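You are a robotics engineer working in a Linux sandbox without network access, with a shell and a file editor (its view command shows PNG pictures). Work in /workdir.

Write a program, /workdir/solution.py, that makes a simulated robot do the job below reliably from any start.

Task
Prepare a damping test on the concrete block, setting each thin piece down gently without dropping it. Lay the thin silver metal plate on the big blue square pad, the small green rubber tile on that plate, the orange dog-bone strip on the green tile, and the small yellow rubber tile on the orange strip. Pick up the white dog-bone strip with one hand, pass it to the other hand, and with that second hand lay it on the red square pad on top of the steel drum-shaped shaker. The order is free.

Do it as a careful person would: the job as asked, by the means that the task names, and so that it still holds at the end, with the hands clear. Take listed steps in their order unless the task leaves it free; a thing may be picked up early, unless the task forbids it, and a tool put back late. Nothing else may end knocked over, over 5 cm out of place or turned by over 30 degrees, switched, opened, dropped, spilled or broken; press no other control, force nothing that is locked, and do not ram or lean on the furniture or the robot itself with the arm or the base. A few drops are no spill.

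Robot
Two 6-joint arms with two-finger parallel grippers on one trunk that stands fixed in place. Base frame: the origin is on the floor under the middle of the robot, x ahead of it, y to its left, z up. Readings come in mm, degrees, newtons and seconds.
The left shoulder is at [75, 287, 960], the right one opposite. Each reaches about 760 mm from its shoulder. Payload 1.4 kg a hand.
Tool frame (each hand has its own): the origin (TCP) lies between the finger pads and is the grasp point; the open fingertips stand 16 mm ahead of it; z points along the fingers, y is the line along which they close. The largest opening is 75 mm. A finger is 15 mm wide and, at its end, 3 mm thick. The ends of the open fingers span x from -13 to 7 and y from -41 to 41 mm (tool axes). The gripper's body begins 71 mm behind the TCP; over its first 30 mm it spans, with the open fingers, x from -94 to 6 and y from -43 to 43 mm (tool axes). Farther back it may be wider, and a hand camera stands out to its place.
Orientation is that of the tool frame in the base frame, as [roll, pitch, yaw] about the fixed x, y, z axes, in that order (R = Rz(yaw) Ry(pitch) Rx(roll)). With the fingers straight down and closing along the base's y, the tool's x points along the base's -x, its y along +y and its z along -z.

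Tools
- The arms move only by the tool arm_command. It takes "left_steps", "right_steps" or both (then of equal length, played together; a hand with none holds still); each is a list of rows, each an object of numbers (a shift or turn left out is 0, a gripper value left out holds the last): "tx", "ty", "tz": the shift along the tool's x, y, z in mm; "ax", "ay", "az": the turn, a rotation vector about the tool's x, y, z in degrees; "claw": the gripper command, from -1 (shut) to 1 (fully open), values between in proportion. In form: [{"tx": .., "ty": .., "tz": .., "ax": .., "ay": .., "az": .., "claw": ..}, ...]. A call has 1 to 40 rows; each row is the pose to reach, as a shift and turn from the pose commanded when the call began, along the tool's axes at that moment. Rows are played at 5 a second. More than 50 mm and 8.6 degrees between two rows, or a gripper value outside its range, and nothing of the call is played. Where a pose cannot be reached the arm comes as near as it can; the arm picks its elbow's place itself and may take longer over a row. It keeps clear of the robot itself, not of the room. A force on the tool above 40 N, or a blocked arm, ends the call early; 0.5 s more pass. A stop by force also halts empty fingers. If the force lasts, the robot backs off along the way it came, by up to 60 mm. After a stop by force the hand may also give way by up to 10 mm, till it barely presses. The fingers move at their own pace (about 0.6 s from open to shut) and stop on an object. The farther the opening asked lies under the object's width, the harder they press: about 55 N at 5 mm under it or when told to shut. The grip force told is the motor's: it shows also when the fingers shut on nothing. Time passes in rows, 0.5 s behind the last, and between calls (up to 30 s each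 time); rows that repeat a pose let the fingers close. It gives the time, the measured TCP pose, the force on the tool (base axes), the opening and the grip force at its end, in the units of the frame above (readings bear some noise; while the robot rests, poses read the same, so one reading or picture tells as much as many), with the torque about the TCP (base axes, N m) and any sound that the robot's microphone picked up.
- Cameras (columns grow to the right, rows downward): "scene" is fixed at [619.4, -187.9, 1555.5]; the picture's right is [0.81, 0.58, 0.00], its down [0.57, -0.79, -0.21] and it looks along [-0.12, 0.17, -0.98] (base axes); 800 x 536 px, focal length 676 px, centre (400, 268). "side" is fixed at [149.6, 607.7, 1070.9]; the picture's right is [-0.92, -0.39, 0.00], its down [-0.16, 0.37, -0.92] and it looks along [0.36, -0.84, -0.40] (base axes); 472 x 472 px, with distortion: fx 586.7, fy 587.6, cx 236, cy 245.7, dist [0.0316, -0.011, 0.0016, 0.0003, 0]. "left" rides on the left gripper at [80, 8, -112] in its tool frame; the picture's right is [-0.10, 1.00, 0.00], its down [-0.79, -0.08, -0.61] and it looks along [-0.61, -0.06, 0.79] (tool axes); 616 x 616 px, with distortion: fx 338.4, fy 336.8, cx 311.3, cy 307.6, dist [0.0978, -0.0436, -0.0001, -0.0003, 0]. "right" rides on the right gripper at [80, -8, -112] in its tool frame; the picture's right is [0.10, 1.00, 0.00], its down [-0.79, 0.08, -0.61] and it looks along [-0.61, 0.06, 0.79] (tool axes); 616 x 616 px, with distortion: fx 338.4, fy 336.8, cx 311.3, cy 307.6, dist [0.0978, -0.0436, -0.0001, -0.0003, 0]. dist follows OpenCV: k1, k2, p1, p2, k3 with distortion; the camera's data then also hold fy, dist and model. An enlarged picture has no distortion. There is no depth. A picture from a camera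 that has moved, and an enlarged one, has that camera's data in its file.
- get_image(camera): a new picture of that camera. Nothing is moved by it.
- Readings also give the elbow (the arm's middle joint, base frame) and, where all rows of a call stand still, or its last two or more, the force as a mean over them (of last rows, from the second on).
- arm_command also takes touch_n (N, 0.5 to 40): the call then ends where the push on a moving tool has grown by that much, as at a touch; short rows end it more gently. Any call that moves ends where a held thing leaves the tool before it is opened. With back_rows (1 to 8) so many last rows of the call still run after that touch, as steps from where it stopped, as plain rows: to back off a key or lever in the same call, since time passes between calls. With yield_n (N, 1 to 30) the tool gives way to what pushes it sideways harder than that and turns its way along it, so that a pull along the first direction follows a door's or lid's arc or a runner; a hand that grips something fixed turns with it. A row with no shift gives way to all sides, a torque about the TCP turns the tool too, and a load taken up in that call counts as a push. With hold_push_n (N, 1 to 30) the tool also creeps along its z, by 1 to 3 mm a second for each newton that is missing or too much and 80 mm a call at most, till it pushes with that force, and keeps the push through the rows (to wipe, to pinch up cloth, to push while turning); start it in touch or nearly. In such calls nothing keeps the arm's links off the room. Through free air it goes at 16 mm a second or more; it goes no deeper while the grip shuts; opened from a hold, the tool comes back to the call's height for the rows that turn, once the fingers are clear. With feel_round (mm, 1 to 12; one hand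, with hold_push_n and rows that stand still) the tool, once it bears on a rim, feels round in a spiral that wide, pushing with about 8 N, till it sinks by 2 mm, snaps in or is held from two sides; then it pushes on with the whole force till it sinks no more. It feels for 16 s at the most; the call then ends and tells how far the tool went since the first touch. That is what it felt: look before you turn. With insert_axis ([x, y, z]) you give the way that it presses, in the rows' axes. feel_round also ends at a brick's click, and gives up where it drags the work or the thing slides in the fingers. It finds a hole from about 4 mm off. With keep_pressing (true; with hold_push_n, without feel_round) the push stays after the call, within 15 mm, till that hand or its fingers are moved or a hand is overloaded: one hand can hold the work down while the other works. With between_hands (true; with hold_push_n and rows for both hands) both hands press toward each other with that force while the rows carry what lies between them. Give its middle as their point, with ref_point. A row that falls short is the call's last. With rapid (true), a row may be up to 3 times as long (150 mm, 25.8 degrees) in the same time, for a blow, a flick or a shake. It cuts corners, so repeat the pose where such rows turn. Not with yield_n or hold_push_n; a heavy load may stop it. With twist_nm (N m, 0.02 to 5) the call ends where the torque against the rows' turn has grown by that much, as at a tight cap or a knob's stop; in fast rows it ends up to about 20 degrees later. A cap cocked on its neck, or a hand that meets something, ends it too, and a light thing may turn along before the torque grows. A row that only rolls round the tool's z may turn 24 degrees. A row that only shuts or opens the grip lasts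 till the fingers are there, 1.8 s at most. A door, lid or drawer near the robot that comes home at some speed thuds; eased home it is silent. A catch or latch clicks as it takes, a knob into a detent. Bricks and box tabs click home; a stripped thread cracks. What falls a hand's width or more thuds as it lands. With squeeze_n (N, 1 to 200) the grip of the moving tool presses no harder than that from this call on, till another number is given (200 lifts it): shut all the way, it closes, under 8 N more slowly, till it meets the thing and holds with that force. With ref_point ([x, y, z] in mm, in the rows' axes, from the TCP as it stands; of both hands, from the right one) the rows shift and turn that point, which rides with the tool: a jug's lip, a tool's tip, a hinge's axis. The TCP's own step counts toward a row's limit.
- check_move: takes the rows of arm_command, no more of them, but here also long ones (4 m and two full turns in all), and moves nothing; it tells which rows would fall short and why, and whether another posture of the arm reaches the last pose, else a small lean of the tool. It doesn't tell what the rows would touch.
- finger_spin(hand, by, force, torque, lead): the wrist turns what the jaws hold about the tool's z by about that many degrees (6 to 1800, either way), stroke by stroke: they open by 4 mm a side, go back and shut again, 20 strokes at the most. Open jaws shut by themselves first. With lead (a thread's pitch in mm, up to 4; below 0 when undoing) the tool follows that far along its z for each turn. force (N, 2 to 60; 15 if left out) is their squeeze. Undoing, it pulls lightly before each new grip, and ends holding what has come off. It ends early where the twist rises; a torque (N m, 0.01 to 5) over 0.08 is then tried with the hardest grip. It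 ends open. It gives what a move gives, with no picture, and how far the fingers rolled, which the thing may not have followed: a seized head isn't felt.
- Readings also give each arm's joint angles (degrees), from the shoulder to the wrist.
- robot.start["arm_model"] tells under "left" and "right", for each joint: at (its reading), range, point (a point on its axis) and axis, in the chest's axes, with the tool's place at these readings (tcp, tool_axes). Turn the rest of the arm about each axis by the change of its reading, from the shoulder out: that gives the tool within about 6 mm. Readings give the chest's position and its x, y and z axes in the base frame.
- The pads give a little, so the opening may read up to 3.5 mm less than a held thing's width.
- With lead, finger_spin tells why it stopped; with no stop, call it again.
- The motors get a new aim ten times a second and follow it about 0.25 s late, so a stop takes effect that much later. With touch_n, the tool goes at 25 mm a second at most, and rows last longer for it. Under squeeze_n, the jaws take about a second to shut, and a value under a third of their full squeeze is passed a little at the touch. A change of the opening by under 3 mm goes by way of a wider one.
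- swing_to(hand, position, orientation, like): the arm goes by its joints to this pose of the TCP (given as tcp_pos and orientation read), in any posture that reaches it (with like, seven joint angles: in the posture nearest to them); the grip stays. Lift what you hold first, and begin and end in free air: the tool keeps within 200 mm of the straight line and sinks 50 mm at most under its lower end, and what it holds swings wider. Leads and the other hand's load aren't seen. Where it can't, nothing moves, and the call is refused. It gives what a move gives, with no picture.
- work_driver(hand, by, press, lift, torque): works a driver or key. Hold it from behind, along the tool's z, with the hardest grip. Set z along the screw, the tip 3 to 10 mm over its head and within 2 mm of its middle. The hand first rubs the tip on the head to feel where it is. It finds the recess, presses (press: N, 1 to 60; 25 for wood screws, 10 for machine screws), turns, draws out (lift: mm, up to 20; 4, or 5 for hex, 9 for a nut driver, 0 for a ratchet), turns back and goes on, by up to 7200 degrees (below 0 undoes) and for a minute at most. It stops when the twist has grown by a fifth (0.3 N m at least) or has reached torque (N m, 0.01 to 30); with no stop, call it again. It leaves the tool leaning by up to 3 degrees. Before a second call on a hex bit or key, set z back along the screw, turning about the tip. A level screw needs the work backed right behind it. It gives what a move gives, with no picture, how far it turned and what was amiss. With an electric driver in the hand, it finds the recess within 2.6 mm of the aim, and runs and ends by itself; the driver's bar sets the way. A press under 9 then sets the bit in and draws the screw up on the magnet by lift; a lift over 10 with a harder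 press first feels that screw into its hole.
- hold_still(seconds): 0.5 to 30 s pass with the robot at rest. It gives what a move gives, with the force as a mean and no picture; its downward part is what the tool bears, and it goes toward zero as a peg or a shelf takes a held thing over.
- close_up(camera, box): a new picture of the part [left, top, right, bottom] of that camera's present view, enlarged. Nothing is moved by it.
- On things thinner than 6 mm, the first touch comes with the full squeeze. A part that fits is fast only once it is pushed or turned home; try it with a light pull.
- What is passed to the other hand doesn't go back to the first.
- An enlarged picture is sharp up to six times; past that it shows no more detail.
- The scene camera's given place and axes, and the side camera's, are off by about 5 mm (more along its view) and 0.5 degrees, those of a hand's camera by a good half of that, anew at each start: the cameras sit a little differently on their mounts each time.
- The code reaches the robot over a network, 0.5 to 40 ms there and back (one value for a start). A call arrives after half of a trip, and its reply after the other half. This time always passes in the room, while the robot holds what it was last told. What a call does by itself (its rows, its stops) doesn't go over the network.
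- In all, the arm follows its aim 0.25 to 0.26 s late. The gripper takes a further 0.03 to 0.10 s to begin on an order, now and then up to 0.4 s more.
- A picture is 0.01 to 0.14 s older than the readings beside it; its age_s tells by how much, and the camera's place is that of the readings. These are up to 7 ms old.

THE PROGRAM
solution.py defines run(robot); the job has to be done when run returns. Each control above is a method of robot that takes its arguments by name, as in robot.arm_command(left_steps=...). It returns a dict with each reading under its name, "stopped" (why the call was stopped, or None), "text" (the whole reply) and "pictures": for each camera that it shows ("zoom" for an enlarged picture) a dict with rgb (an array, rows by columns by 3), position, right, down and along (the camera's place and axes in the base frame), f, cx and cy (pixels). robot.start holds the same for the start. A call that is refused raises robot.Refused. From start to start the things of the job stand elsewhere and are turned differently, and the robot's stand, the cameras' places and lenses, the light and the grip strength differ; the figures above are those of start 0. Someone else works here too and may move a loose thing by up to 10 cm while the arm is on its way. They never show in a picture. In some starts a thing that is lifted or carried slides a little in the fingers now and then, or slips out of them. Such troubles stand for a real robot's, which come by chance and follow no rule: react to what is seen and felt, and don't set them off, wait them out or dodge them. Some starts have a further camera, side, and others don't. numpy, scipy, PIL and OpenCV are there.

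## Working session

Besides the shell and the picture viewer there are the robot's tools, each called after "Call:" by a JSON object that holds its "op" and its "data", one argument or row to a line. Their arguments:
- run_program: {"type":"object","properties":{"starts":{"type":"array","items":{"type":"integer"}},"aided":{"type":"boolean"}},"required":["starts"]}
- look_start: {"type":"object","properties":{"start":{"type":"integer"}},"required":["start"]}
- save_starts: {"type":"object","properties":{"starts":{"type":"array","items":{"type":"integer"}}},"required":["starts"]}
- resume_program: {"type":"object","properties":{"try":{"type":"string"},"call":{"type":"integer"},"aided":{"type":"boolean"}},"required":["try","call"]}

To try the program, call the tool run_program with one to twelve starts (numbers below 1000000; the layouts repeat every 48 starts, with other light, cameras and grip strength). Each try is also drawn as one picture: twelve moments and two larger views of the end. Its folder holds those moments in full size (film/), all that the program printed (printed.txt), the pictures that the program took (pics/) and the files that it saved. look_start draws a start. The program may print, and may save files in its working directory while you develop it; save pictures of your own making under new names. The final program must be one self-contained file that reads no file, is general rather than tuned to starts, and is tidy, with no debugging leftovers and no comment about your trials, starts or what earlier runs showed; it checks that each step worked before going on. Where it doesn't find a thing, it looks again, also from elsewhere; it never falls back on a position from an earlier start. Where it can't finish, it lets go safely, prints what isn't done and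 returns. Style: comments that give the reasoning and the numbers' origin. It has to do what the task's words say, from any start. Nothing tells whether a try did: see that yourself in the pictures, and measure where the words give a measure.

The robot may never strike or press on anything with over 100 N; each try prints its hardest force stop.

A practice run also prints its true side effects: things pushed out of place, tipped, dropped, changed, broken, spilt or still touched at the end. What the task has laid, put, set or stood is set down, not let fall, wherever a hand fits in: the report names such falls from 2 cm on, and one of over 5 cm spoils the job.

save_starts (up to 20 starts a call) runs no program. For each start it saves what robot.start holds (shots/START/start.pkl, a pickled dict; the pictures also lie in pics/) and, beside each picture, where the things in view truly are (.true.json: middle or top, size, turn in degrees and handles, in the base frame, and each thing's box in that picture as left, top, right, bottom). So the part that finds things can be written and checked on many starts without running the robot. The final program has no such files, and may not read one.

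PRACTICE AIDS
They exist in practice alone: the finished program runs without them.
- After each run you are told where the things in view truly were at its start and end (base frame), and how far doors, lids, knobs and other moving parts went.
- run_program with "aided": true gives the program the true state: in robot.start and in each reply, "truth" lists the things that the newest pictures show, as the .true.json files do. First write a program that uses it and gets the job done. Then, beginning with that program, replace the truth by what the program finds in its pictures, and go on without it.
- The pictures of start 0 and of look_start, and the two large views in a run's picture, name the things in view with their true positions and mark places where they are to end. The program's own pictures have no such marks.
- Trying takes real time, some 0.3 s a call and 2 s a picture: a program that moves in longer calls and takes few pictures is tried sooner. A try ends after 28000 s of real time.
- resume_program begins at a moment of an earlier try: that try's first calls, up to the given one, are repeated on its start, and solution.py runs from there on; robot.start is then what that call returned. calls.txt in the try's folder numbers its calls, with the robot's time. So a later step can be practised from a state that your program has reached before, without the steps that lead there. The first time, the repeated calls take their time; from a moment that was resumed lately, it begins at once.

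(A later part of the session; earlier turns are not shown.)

Call:
{"op": "run_program", "data": {
  "starts": [1020,1021,1022,1023,1024,1025,1026,1027,1028,1029,1030,1031]
}}

```text
start 1020: the simulator could not run this start; take another

start 1021: the program ran to its end; ended at 292 s after 156 calls; force stops 0; side effects: none; picture: runs/031_start1021/film.png
truly, at the start (base frame, mm): shim middle [575.0, -84.0, 551.0], turned 149.0 degrees; impact pad middle [484.0, -66.0, 560.0], turned 143.0 degrees; rubber sample middle [418.0, 5.0, 558.0], turned -14.0 degrees; tensile coupon middle [615.0, 162.0, 553.0], turned 30.0 degrees; tensile coupon middle [541.0, 200.0, 553.0], turned 52.0 degrees; impact pad middle [735.0, 0.0, 896.0], turned -45.0 degrees; rubber sample middle [537.0, 7.0, 580.0], turned -45.0 degrees; right wing middle [360.0, 528.0, 979.0], turned to 0.0 degrees (shut -5.0, open 5.0); right aileron middle [657.0, 419.0, 966.0], turned to -0.0 degrees (shut -20.0, open 20.0)
truly, at the end (base frame, mm): shim middle [484.0, -66.0, 571.0], turned 120.0 degrees; impact pad middle [484.0, -66.0, 560.0], turned 143.0 degrees; rubber sample middle [486.0, -65.0, 580.0], turned -61.0 degrees; tensile coupon middle [487.0, -65.0, 591.0], turned -40.0 degrees; tensile coupon middle [737.0, 2.0, 909.0], turned -141.0 degrees; impact pad middle [735.0, 0.0, 896.0], turned -45.0 degrees; rubber sample middle [489.0, -65.0, 602.0], turned -130.0 degrees; right wing middle [360.0, 528.0, 979.0], turned to 0.0 degrees (shut -5.0, open 5.0)
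truly, parts that move: right wing turns from -5 (shut) to 5 (open) degrees: 0 at the start, 0 to 0 on the way, 0 at the end; right aileron turns from -20 (shut) to 20 (open) degrees: -0 at the start, -0 to -0 on the way, -0 at the end; specimen shaker table slides from -5 (shut) to 5 (open) mm: -0 at the start, -0.1 to -0 on the way, -0.1 at the end; grey cooling blower speed dial turns from 0 (shut) to 100 (open) degrees: 0 at the start, 0 to 0 on the way, 0 at the end; sweep controller power switch turns from 0 (shut) to 44 (open) degrees: -0 at the start, -0 to -0 on the way, -0 at the end; sweep controller level dial turns from 0 (shut) to 100 (open) degrees: 0 at the start, 0 to 0 on the way, 0 at the end
Done: the stack stands on the blue pad and the white strip lies on the red pad.

start 1022: the program ran to its end; ended at 284 s after 149 calls; force stops 0; side effects: none; picture: runs/031_start1022/film.png
truly, at the start (base frame, mm): shim middle [512.0, -160.0, 551.0], turned -124.0 degrees; impact pad middle [421.0, -53.0, 560.0], turned -45.0 degrees; rubber sample middle [364.0, 60.0, 558.0], turned 146.0 degrees; tensile coupon middle [470.0, 95.0, 553.0], turned 45.0 degrees; tensile coupon middle [472.0, 163.0, 553.0], turned -130.0 degrees; impact pad middle [665.0, 0.0, 896.0], turned -45.0 degrees; rubber sample middle [467.0, 7.0, 580.0], turned -45.0 degrees; right wing middle [289.0, 528.0, 979.0], turned to 0.0 degrees (shut -5.0, open 5.0); specimen shaker table middle [670.0, -1.0, 868.0], slid to -0.0 (shut -5.0, open 5.0)
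truly, at the end (base frame, mm): shim middle [421.0, -53.0, 571.0], turned -150.0 degrees; impact pad middle [421.0, -53.0, 560.0], turned -45.0 degrees; rubber sample middle [421.0, -54.0, 580.0], turned 132.0 degrees; tensile coupon middle [423.0, -54.0, 591.0], turned 11.0 degrees; tensile coupon middle [668.0, 2.0, 909.0], turned 20.0 degrees; impact pad middle [665.0, 0.0, 896.0], turned -45.0 degrees; rubber sample middle [424.0, -53.0, 602.0], turned 11.0 degrees; right wing middle [289.0, 528.0, 979.0], turned to 0.0 degrees (shut -5.0, open 5.0); specimen shaker table middle [670.0, -1.0, 868.0], slid to -0.0 (shut -5.0, open 5.0)
truly, parts that move: right wing turns from -5 (shut) to 5 (open) degrees: 0 at the start, 0 to 0 on the way, 0 at the end; specimen shaker table slides from -5 (shut) to 5 (open) mm: -0 at the start, -0.2 to -0 on the way, -0 at the end; sweep controller power switch turns from 0 (shut) to 44 (open) degrees: -0 at the start, -0 to -0 on the way, -0 at the end
Done: the stack stands on the blue pad and the white strip lies on the red pad.

start 1023: the program ran to its end; ended at 260 s after 139 calls; force stops 0; side effects: none; picture: runs/031_start1023/film.png
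truly, at the start (base frame, mm): shim middle [547.0, -122.0, 551.0], turned -36.0 degrees; impact pad middle [439.0, -80.0, 560.0], turned -48.0 degrees; rubber sample middle [442.0, 49.0, 558.0], turned 130.0 degrees; tensile coupon middle [553.0, 181.0, 553.0], turned 42.0 degrees; tensile coupon middle [361.0, 69.0, 553.0], turned 63.0 degrees; impact pad middle [665.0, 0.0, 896.0], turned -45.0 degrees; rubber sample middle [467.0, 7.0, 580.0], turned -45.0 degrees; right wing middle [289.0, 528.0, 979.0], turned to 0.0 degrees (shut -5.0, open 5.0)
truly, at the end (base frame, mm): shim middle [440.0, -78.0, 571.0], turned 30.0 degrees; impact pad middle [440.0, -80.0, 560.0], turned -48.0 degrees; rubber sample middle [441.0, -76.0, 580.0], turned 129.0 degrees; tensile coupon middle [443.0, -75.0, 591.0], turned 31.0 degrees; tensile coupon middle [666.0, 1.0, 909.0], turned 30.0 degrees; impact pad middle [665.0, 0.0, 896.0], turned -45.0 degrees; rubber sample middle [446.0, -74.0, 602.0], turned -63.0 degrees; right wing middle [289.0, 528.0, 979.0], turned to 0.0 degrees (shut -5.0, open 5.0); specimen shaker table middle [670.0, 0.0, 868.0], slid to -0.0 (shut -5.0, open 5.0)
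truly, parts that move: right wing turns from -5 (shut) to 5 (open) degrees: 0 at the start, 0 to 0 on the way, 0 at the end; specimen shaker table slides from -5 (shut) to 5 (open) mm: -0 at the start, -0.1 to -0 on the way, -0 at the end; right aileron turns from -20 (shut) to 20 (open) degrees: -0 at the start, -0 to -0 on the way, -0 at the end; sweep controller power switch turns from 0 (shut) to 44 (open) degrees: -0 at the start, -0 to -0 on the way, -0 at the end; sweep controller level dial turns from 0 (shut) to 100 (open) degrees: 0 at the start, 0 to 0 on the way, 0 at the end; grey cooling blower speed dial turns from 0 (shut) to 100 (open) degrees: 0 at the start, 0 to 0 on the way, 0 at the end
Done: the stack stands on the blue pad and the white strip lies on the red pad.

start 1024: the program ran to its end; ended at 265 s after 138 calls; force stops 0; side effects: none; picture: runs/031_start1024/film.png
truly, at the start (base frame, mm): shim middle [388.0, -209.0, 551.0], turned -90.0 degrees; impact pad middle [404.0, -58.0, 560.0], turned -17.0 degrees; rubber sample middle [415.0, 112.0, 558.0], turned 120.0 degrees; tensile coupon middle [536.0, 84.0, 553.0], turned -163.0 degrees; tensile coupon middle [518.0, 158.0, 553.0], turned 5.0 degrees; impact pad middle [620.0, -120.0, 896.0], turned -90.0 degrees; rubber sample middle [485.0, 25.0, 580.0], turned -90.0 degrees; sweep controller power switch middle [402.0, -456.0, 616.0], turned to -0.0 degrees (shut 0.0, open 44.0); sweep controller level dial middle [407.0, -530.0, 619.0], turned to 0.0 degrees (shut 0.0, open 100.0); specimen shaker table middle [623.0, -124.0, 868.0], slid to -0.0 (shut -5.0, open 5.0)
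truly, at the end (base frame, mm): shim middle [406.0, -58.0, 571.0], turned -100.0 degrees; impact pad middle [404.0, -58.0, 560.0], turned -17.0 degrees; rubber sample middle [408.0, -58.0, 580.0], turned 41.0 degrees; tensile coupon middle [408.0, -59.0, 591.0], turned 130.0 degrees; tensile coupon middle [624.0, -119.0, 909.0], turned -170.0 degrees; impact pad middle [620.0, -120.0, 896.0], turned -90.0 degrees; rubber sample middle [410.0, -59.0, 602.0], turned -139.0 degrees; sweep controller power switch middle [402.0, -456.0, 616.0], turned to -0.0 degrees (shut 0.0, open 44.0); sweep controller level dial middle [407.0, -530.0, 619.0], turned to 0.0 degrees (shut 0.0, open 100.0); right wing middle [728.0, 518.0, 979.0], turned to 0.0 degrees (shut -5.0, open 5.0); specimen shaker table middle [623.0, -124.0, 868.0], slid to -0.0 (shut -5.0, open 5.0); sweep controller start button middle [412.0, -604.0, 617.0], slid to -0.0 (shut 0.0, open 3.0)
truly, parts that move: sweep controller power switch turns from 0 (shut) to 44 (open) degrees: -0 at the start, -0 to -0 on the way, -0 at the end; sweep controller level dial turns from 0 (shut) to 100 (open) degrees: 0 at the start, 0 to 0 on the way, 0 at the end; specimen shaker table slides from -5 (shut) to 5 (open) mm: -0 at the start, -0.2 to -0 on the way, -0 at the end; sweep controller start button slides from 0 (shut) to 3 (open) mm: -0 at the start, -0 to -0 on the way, -0 at the end; grey cooling blower speed dial turns from 0 (shut) to 100 (open) degrees: 0 at the start, 0 to 0 on the way, 0 at the end; right wing turns from -5 (shut) to 5 (open) degrees: 0 at the start, 0 to 0 on the way, 0 at the end
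Done: the stack stands on the blue pad and the white strip lies on the red pad.

start 1025: the program ran to its end; ended at 279 s after 143 calls; force stops 0; side effects: none; picture: runs/031_start1025/film.png
truly, at the start (base frame, mm): shim middle [550.0, -121.0, 551.0], turned 83.0 degrees; impact pad middle [433.0, -62.0, 560.0], turned -40.0 degrees; rubber sample middle [349.0, -2.0, 558.0], turned -79.0 degrees; tensile coupon middle [557.0, 206.0, 553.0], turned 29.0 degrees; tensile coupon middle [436.0, 85.0, 553.0], turned 93.0 degrees; impact pad middle [665.0, 0.0, 896.0], turned -45.0 degrees; rubber sample middle [467.0, 7.0, 580.0], turned -45.0 degrees; specimen shaker table middle [670.0, -1.0, 868.0], slid to -0.0 (shut -5.0, open 5.0); right wing middle [289.0, 528.0, 979.0], turned to 0.0 degrees (shut -5.0, open 5.0)
truly, at the end (base frame, mm): shim middle [434.0, -62.0, 571.0], turned 130.0 degrees; impact pad middle [433.0, -62.0, 560.0], turned -40.0 degrees; rubber sample middle [435.0, -64.0, 580.0], turned -130.0 degrees; tensile coupon middle [437.0, -66.0, 591.0], turned -39.0 degrees; tensile coupon middle [668.0, 1.0, 909.0], turned 10.0 degrees; impact pad middle [665.0, 0.0, 896.0], turned -45.0 degrees; rubber sample middle [438.0, -68.0, 602.0], turned -130.0 degrees; right wing middle [289.0, 528.0, 979.0], turned to 0.0 degrees (shut -5.0, open 5.0); right aileron middle [587.0, 419.0, 966.0], turned to -0.0 degrees (shut -20.0, open 20.0); specimen shaker table middle [670.0, -1.0, 868.0], slid to -0.0 (shut -5.0, open 5.0)
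truly, parts that move: specimen shaker table slides from -5 (shut) to 5 (open) mm: -0 at the start, -0.2 to -0 on the way, -0 at the end; right wing turns from -5 (shut) to 5 (open) degrees: 0 at the start, 0 to 0 on the way, 0 at the end; grey cooling blower speed dial turns from 0 (shut) to 100 (open) degrees: 0 at the start, 0 to 0 on the way, 0 at the end; sweep controller power switch turns from 0 (shut) to 44 (open) degrees: -0 at the start, -0 to -0 on the way, -0 at the end; right aileron turns from -20 (shut) to 20 (open) degrees: -0 at the start, -0 to -0 on the way, -0 at the end; sweep controller level dial turns from 0 (shut) to 100 (open) degrees: 0 at the start, 0 to 0 on the way, 0 at the end
Done: the stack stands on the blue pad and the white strip lies on the red pad.

start 1026: the program ran to its end; ended at 307 s after 150 calls; force stops 0; side effects: none; picture: runs/031_start1026/film.png
truly, at the start (base frame, mm): shim middle [395.0, -100.0, 551.0], turned 20.0 degrees; impact pad middle [360.0, 15.0, 560.0], turned -90.0 degrees; rubber sample middle [361.0, 107.0, 558.0], turned 161.0 degrees; tensile coupon middle [543.0, 77.0, 553.0], turned 165.0 degrees; tensile coupon middle [517.0, 151.0, 553.0], turned -176.0 degrees; impact pad middle [570.0, -120.0, 896.0], turned -90.0 degrees; rubber sample middle [435.0, 25.0, 580.0], turned -90.0 degrees; specimen shaker table middle [573.0, -124.0, 868.0], slid to -0.0 (shut -5.0, open 5.0)
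truly, at the end (base frame, mm): shim middle [361.0, 16.0, 571.0], turned 48.0 degrees; impact pad middle [360.0, 15.0, 560.0], turned -90.0 degrees; rubber sample middle [361.0, 14.0, 580.0], turned -133.0 degrees; tensile coupon middle [363.0, 13.0, 591.0], turned 129.0 degrees; tensile coupon middle [574.0, -120.0, 909.0], turned 8.0 degrees; impact pad middle [570.0, -120.0, 896.0], turned -90.0 degrees; rubber sample middle [364.0, 10.0, 602.0], turned -141.0 degrees; right wing middle [678.0, 519.0, 979.0], turned to 0.0 degrees (shut -5.0, open 5.0); sweep controller power switch middle [352.0, -456.0, 616.0], turned to -0.0 degrees (shut 0.0, open 44.0); specimen shaker table middle [573.0, -124.0, 868.0], slid to -0.1 (shut -5.0, open 5.0); sweep controller level dial middle [357.0, -530.0, 619.0], turned to 0.0 degrees (shut 0.0, open 100.0); sweep controller start button middle [362.0, -604.0, 617.0], slid to -0.0 (shut 0.0, open 3.0)
truly, parts that move: specimen shaker table slides from -5 (shut) to 5 (open) mm: -0 at the start, -0.3 to -0 on the way, -0.1 at the end; right wing turns from -5 (shut) to 5 (open) degrees: 0 at the start, 0 to 0 on the way, 0 at the end; sweep controller power switch turns from 0 (shut) to 44 (open) degrees: -0 at the start, -0 to -0 on the way, -0 at the end; right aileron turns from -20 (shut) to 20 (open) degrees: -0 at the start, -0 to -0 on the way, -0 at the end; sweep controller level dial turns from 0 (shut) to 100 (open) degrees: 0 at the start, 0 to 0 on the way, 0 at the end; sweep controller start button slides from 0 (shut) to 3 (open) mm: -0 at the start, -0 to -0 on the way, -0 at the end; grey cooling blower speed dial turns from 0 (shut) to 100 (open) degrees: 0 at the start, 0 to 0 on the way, 0 at the end
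Done: the stack stands on the blue pad and the white strip lies on the red pad.

start 1027: the program ran to its end; ended at 295 s after 155 calls; force stops 0; side effects: none; picture: runs/031_start1027/film.png
truly, at the start (base frame, mm): shim middle [396.0, -187.0, 551.0], turned -86.0 degrees; impact pad middle [413.0, -88.0, 560.0], turned -86.0 degrees; rubber sample middle [390.0, 126.0, 558.0], turned 85.0 degrees; tensile coupon middle [525.0, 86.0, 553.0], turned -167.0 degrees; tensile coupon middle [550.0, 145.0, 553.0], turned 0.0 degrees; impact pad middle [620.0, -120.0, 896.0], turned -90.0 degrees; rubber sample middle [485.0, 25.0, 580.0], turned -90.0 degrees; specimen shaker table middle [623.0, -124.0, 868.0], slid to -0.0 (shut -5.0, open 5.0)
truly, at the end (base frame, mm): shim middle [414.0, -89.0, 571.0], turned -81.0 degrees; impact pad middle [413.0, -88.0, 560.0], turned -86.0 degrees; rubber sample middle [415.0, -90.0, 580.0], turned 50.0 degrees; tensile coupon middle [418.0, -93.0, 591.0], turned 140.0 degrees; tensile coupon middle [624.0, -119.0, 909.0], turned -171.0 degrees; impact pad middle [620.0, -120.0, 896.0], turned -90.0 degrees; rubber sample middle [421.0, -95.0, 602.0], turned -130.0 degrees; sweep controller power switch middle [402.0, -456.0, 616.0], turned to -0.0 degrees (shut 0.0, open 44.0); sweep controller level dial middle [407.0, -530.0, 619.0], turned to 0.0 degrees (shut 0.0, open 100.0); right wing middle [728.0, 518.0, 979.0], turned to 0.0 degrees (shut -5.0, open 5.0); specimen shaker table middle [623.0, -124.0, 868.0], slid to -0.0 (shut -5.0, open 5.0); sweep controller start button middle [412.0, -604.0, 617.0], slid to -0.0 (shut 0.0, open 3.0)
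truly, parts that move: specimen shaker table slides from -5 (shut) to 5 (open) mm: -0 at the start, -0.2 to -0 on the way, -0 at the end; sweep controller power switch turns from 0 (shut) to 44 (open) degrees: -0 at the start, -0 to -0 on the way, -0 at the end; sweep controller level dial turns from 0 (shut) to 100 (open) degrees: 0 at the start, 0 to 0 on the way, 0 at the end; grey cooling blower speed dial turns from 0 (shut) to 100 (open) degrees: 0 at the start, 0 to 0 on the way, 0 at the end; right wing turns from -5 (shut) to 5 (open) degrees: 0 at the start, 0 to 0 on the way, 0 at the end; sweep controller start button slides from 0 (shut) to 3 (open) mm: -0 at the start, -0 to -0 on the way, -0 at the end
Done: the stack stands on the blue pad and the white strip lies on the red pad.

start 1028: the program ran to its end; ended at 275 s after 141 calls; force stops 0; side effects: none; picture: runs/031_start1028/film.png
truly, at the start (base frame, mm): shim middle [514.0, -81.0, 551.0], turned 143.0 degrees; impact pad middle [395.0, -42.0, 560.0], turned -128.0 degrees; rubber sample middle [352.0, 40.0, 558.0], turned 129.0 degrees; tensile coupon middle [516.0, 159.0, 553.0], turned 38.0 degrees; tensile coupon middle [473.0, 196.0, 553.0], turned 52.0 degrees; impact pad middle [665.0, 0.0, 896.0], turned -45.0 degrees; rubber sample middle [467.0, 7.0, 580.0], turned -45.0 degrees; right wing middle [289.0, 528.0, 979.0], turned to 0.0 degrees (shut -5.0, open 5.0)
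truly, at the end (base frame, mm): shim middle [396.0, -41.0, 571.0], turned 130.0 degrees; impact pad middle [396.0, -42.0, 560.0], turned -128.0 degrees; rubber sample middle [396.0, -43.0, 580.0], turned -141.0 degrees; tensile coupon middle [398.0, -45.0, 591.0], turned -50.0 degrees; tensile coupon middle [669.0, 4.0, 909.0], turned -149.0 degrees; impact pad middle [665.0, 0.0, 896.0], turned -45.0 degrees; rubber sample middle [397.0, -46.0, 602.0], turned -138.0 degrees; right wing middle [289.0, 528.0, 979.0], turned to 0.0 degrees (shut -5.0, open 5.0); right aileron middle [586.0, 419.0, 966.0], turned to -0.0 degrees (shut -20.0, open 20.0); specimen shaker table middle [670.0, 0.0, 868.0], slid to -0.0 (shut -5.0, open 5.0)
truly, parts that move: right wing turns from -5 (shut) to 5 (open) degrees: 0 at the start, 0 to 0 on the way, 0 at the end; specimen shaker table slides from -5 (shut) to 5 (open) mm: -0 at the start, -0.1 to -0 on the way, -0 at the end; right aileron turns from -20 (shut) to 20 (open) degrees: -0 at the start, -0 to -0 on the way, -0 at the end; grey cooling blower speed dial turns from 0 (shut) to 100 (open) degrees: 0 at the start, 0 to 0 on the way, 0 at the end
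Done: the stack stands on the blue pad and the white strip lies on the red pad.

start 1029: the program ran to its end; ended at 274 s after 148 calls; force stops 0; side effects: none; picture: runs/031_start1029/film.png
truly, at the start (base frame, mm): shim middle [437.0, -195.0, 551.0], turned -170.0 degrees; impact pad middle [404.0, -130.0, 560.0], turned -102.0 degrees; rubber sample middle [435.0, 42.0, 558.0], turned 6.0 degrees; tensile coupon middle [568.0, 33.0, 553.0], turned 18.0 degrees; tensile coupon middle [550.0, 95.0, 553.0], turned 0.0 degrees; impact pad middle [620.0, -170.0, 896.0], turned -90.0 degrees; rubber sample middle [485.0, -25.0, 580.0], turned -90.0 degrees; specimen shaker table middle [623.0, -174.0, 868.0], slid to -0.0 (shut -5.0, open 5.0)
truly, at the end (base frame, mm): shim middle [406.0, -129.0, 571.0], turned -179.0 degrees; impact pad middle [405.0, -130.0, 560.0], turned -102.0 degrees; rubber sample middle [406.0, -129.0, 580.0], turned 32.0 degrees; tensile coupon middle [408.0, -128.0, 591.0], turned 30.0 degrees; tensile coupon middle [624.0, -170.0, 909.0], turned -170.0 degrees; impact pad middle [620.0, -170.0, 896.0], turned -90.0 degrees; rubber sample middle [410.0, -125.0, 602.0], turned -53.0 degrees; specimen shaker table middle [623.0, -174.0, 868.0], slid to -0.0 (shut -5.0, open 5.0); sweep controller power switch middle [402.0, -506.0, 616.0], turned to -0.0 degrees (shut 0.0, open 44.0); right wing middle [728.0, 468.0, 979.0], turned to 0.0 degrees (shut -5.0, open 5.0); sweep controller level dial middle [407.0, -580.0, 619.0], turned to 0.0 degrees (shut 0.0, open 100.0)
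truly, parts that move: specimen shaker table slides from -5 (shut) to 5 (open) mm: -0 at the start, -0.1 to -0 on the way, -0 at the end; sweep controller power switch turns from 0 (shut) to 44 (open) degrees: -0 at the start, -0 to -0 on the way, -0 at the end; sweep controller level dial turns from 0 (shut) to 100 (open) degrees: 0 at the start, 0 to 0 on the way, 0 at the end; grey cooling blower speed dial turns from 0 (shut) to 100 (open) degrees: 0 at the start, 0 to 0 on the way, 0 at the end; right wing turns from -5 (shut) to 5 (open) degrees: 0 at the start, 0 to 0 on the way, 0 at the end
Done: the stack stands on the blue pad and the white strip lies on the red pad.

start 1030: the program ran to its end; ended at 286 s after 141 calls; force stops 0; side effects: none; picture: runs/031_start1030/film.png
truly, at the start (base frame, mm): shim middle [375.0, -124.0, 551.0], turned -99.0 degrees; impact pad middle [360.0, -35.0, 560.0], turned -90.0 degrees; rubber sample middle [356.0, 64.0, 558.0], turned 140.0 degrees; tensile coupon middle [456.0, 62.0, 553.0], turned 99.0 degrees; tensile coupon middle [564.0, 97.0, 553.0], turned -12.0 degrees; impact pad middle [570.0, -170.0, 896.0], turned -90.0 degrees; rubber sample middle [435.0, -25.0, 580.0], turned -90.0 degrees; specimen shaker table middle [573.0, -174.0, 868.0], slid to -0.0 (shut -5.0, open 5.0)
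truly, at the end (base frame, mm): shim middle [360.0, -36.0, 571.0], turned -139.0 degrees; impact pad middle [360.0, -35.0, 560.0], turned -90.0 degrees; rubber sample middle [360.0, -36.0, 580.0], turned -138.0 degrees; tensile coupon middle [362.0, -39.0, 591.0], turned 131.0 degrees; tensile coupon middle [572.0, -170.0, 909.0], turned -170.0 degrees; impact pad middle [570.0, -170.0, 896.0], turned -90.0 degrees; rubber sample middle [364.0, -41.0, 602.0], turned -135.0 degrees; right wing middle [678.0, 469.0, 979.0], turned to 0.0 degrees (shut -5.0, open 5.0); specimen shaker table middle [573.0, -174.0, 868.0], slid to -0.0 (shut -5.0, open 5.0); sweep controller power switch middle [352.0, -506.0, 616.0], turned to -0.0 degrees (shut 0.0, open 44.0); sweep controller level dial middle [357.0, -580.0, 619.0], turned to 0.0 degrees (shut 0.0, open 100.0)
truly, parts that move: specimen shaker table slides from -5 (shut) to 5 (open) mm: -0 at the start, -0.3 to -0 on the way, -0 at the end; sweep controller power switch turns from 0 (shut) to 44 (open) degrees: -0 at the start, -0 to -0 on the way, -0 at the end; sweep controller level dial turns from 0 (shut) to 100 (open) degrees: 0 at the start, 0 to 0 on the way, 0 at the end; grey cooling blower speed dial turns from 0 (shut) to 100 (open) degrees: 0 at the start, 0 to 0 on the way, 0 at the end; right wing turns from -5 (shut) to 5 (open) degrees: 0 at the start, 0 to 0 on the way, 0 at the end; aircraft propeller turns from 0 (shut) to 360 (open) degrees: -0 at the start, -0 to -0 on the way, -0 at the end
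Done: the stack stands on the blue pad and the white strip lies on the red pad.

start 1031: the program ran to its end; ended at 291 s after 149 calls; force stops 0; side effects: none; picture: runs/031_start1031/film.png
truly, at the start (base frame, mm): shim middle [478.0, -129.0, 551.0], turned -26.0 degrees; impact pad middle [453.0, -3.0, 560.0], turned 174.0 degrees; rubber sample middle [452.0, 97.0, 558.0], turned 152.0 degrees; tensile coupon middle [610.0, 100.0, 553.0], turned 6.0 degrees; tensile coupon middle [600.0, 145.0, 553.0], turned 0.0 degrees; impact pad middle [670.0, -120.0, 896.0], turned -90.0 degrees; rubber sample middle [535.0, 25.0, 580.0], turned -90.0 degrees; specimen shaker table middle [673.0, -124.0, 868.0], slid to -0.0 (shut -5.0, open 5.0)
truly, at the end (base frame, mm): shim middle [453.0, -5.0, 571.0], turned 39.0 degrees; impact pad middle [453.0, -3.0, 560.0], turned 175.0 degrees; rubber sample middle [453.0, -5.0, 580.0], turned 50.0 degrees; tensile coupon middle [454.0, -5.0, 591.0], turned -40.0 degrees; tensile coupon middle [672.0, -121.0, 909.0], turned -171.0 degrees; impact pad middle [670.0, -120.0, 896.0], turned -90.0 degrees; rubber sample middle [457.0, -7.0, 602.0], turned -128.0 degrees; sweep controller power switch middle [452.0, -456.0, 616.0], turned to -0.0 degrees (shut 0.0, open 44.0); sweep controller level dial middle [457.0, -530.0, 619.0], turned to 0.0 degrees (shut 0.0, open 100.0); sweep controller start button middle [462.0, -604.0, 617.0], slid to -0.0 (shut 0.0, open 3.0)
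truly, parts that move: specimen shaker table slides from -5 (shut) to 5 (open) mm: -0 at the start, -0.1 to -0 on the way, -0 at the end; sweep controller power switch turns from 0 (shut) to 44 (open) degrees: -0 at the start, -0 to -0 on the way, -0 at the end; sweep controller level dial turns from 0 (shut) to 100 (open) degrees: 0 at the start, 0 to 0 on the way, 0 at the end; sweep controller start button slides from 0 (shut) to 3 (open) mm: -0 at the start, -0 to -0 on the way, -0 at the end; grey cooling blower speed dial turns from 0 (shut) to 100 (open) degrees: 0 at the start, 0 to 0 on the way, 0 at the end
Done: the stack stands on the blue pad and the white strip lies on the red pad.
```

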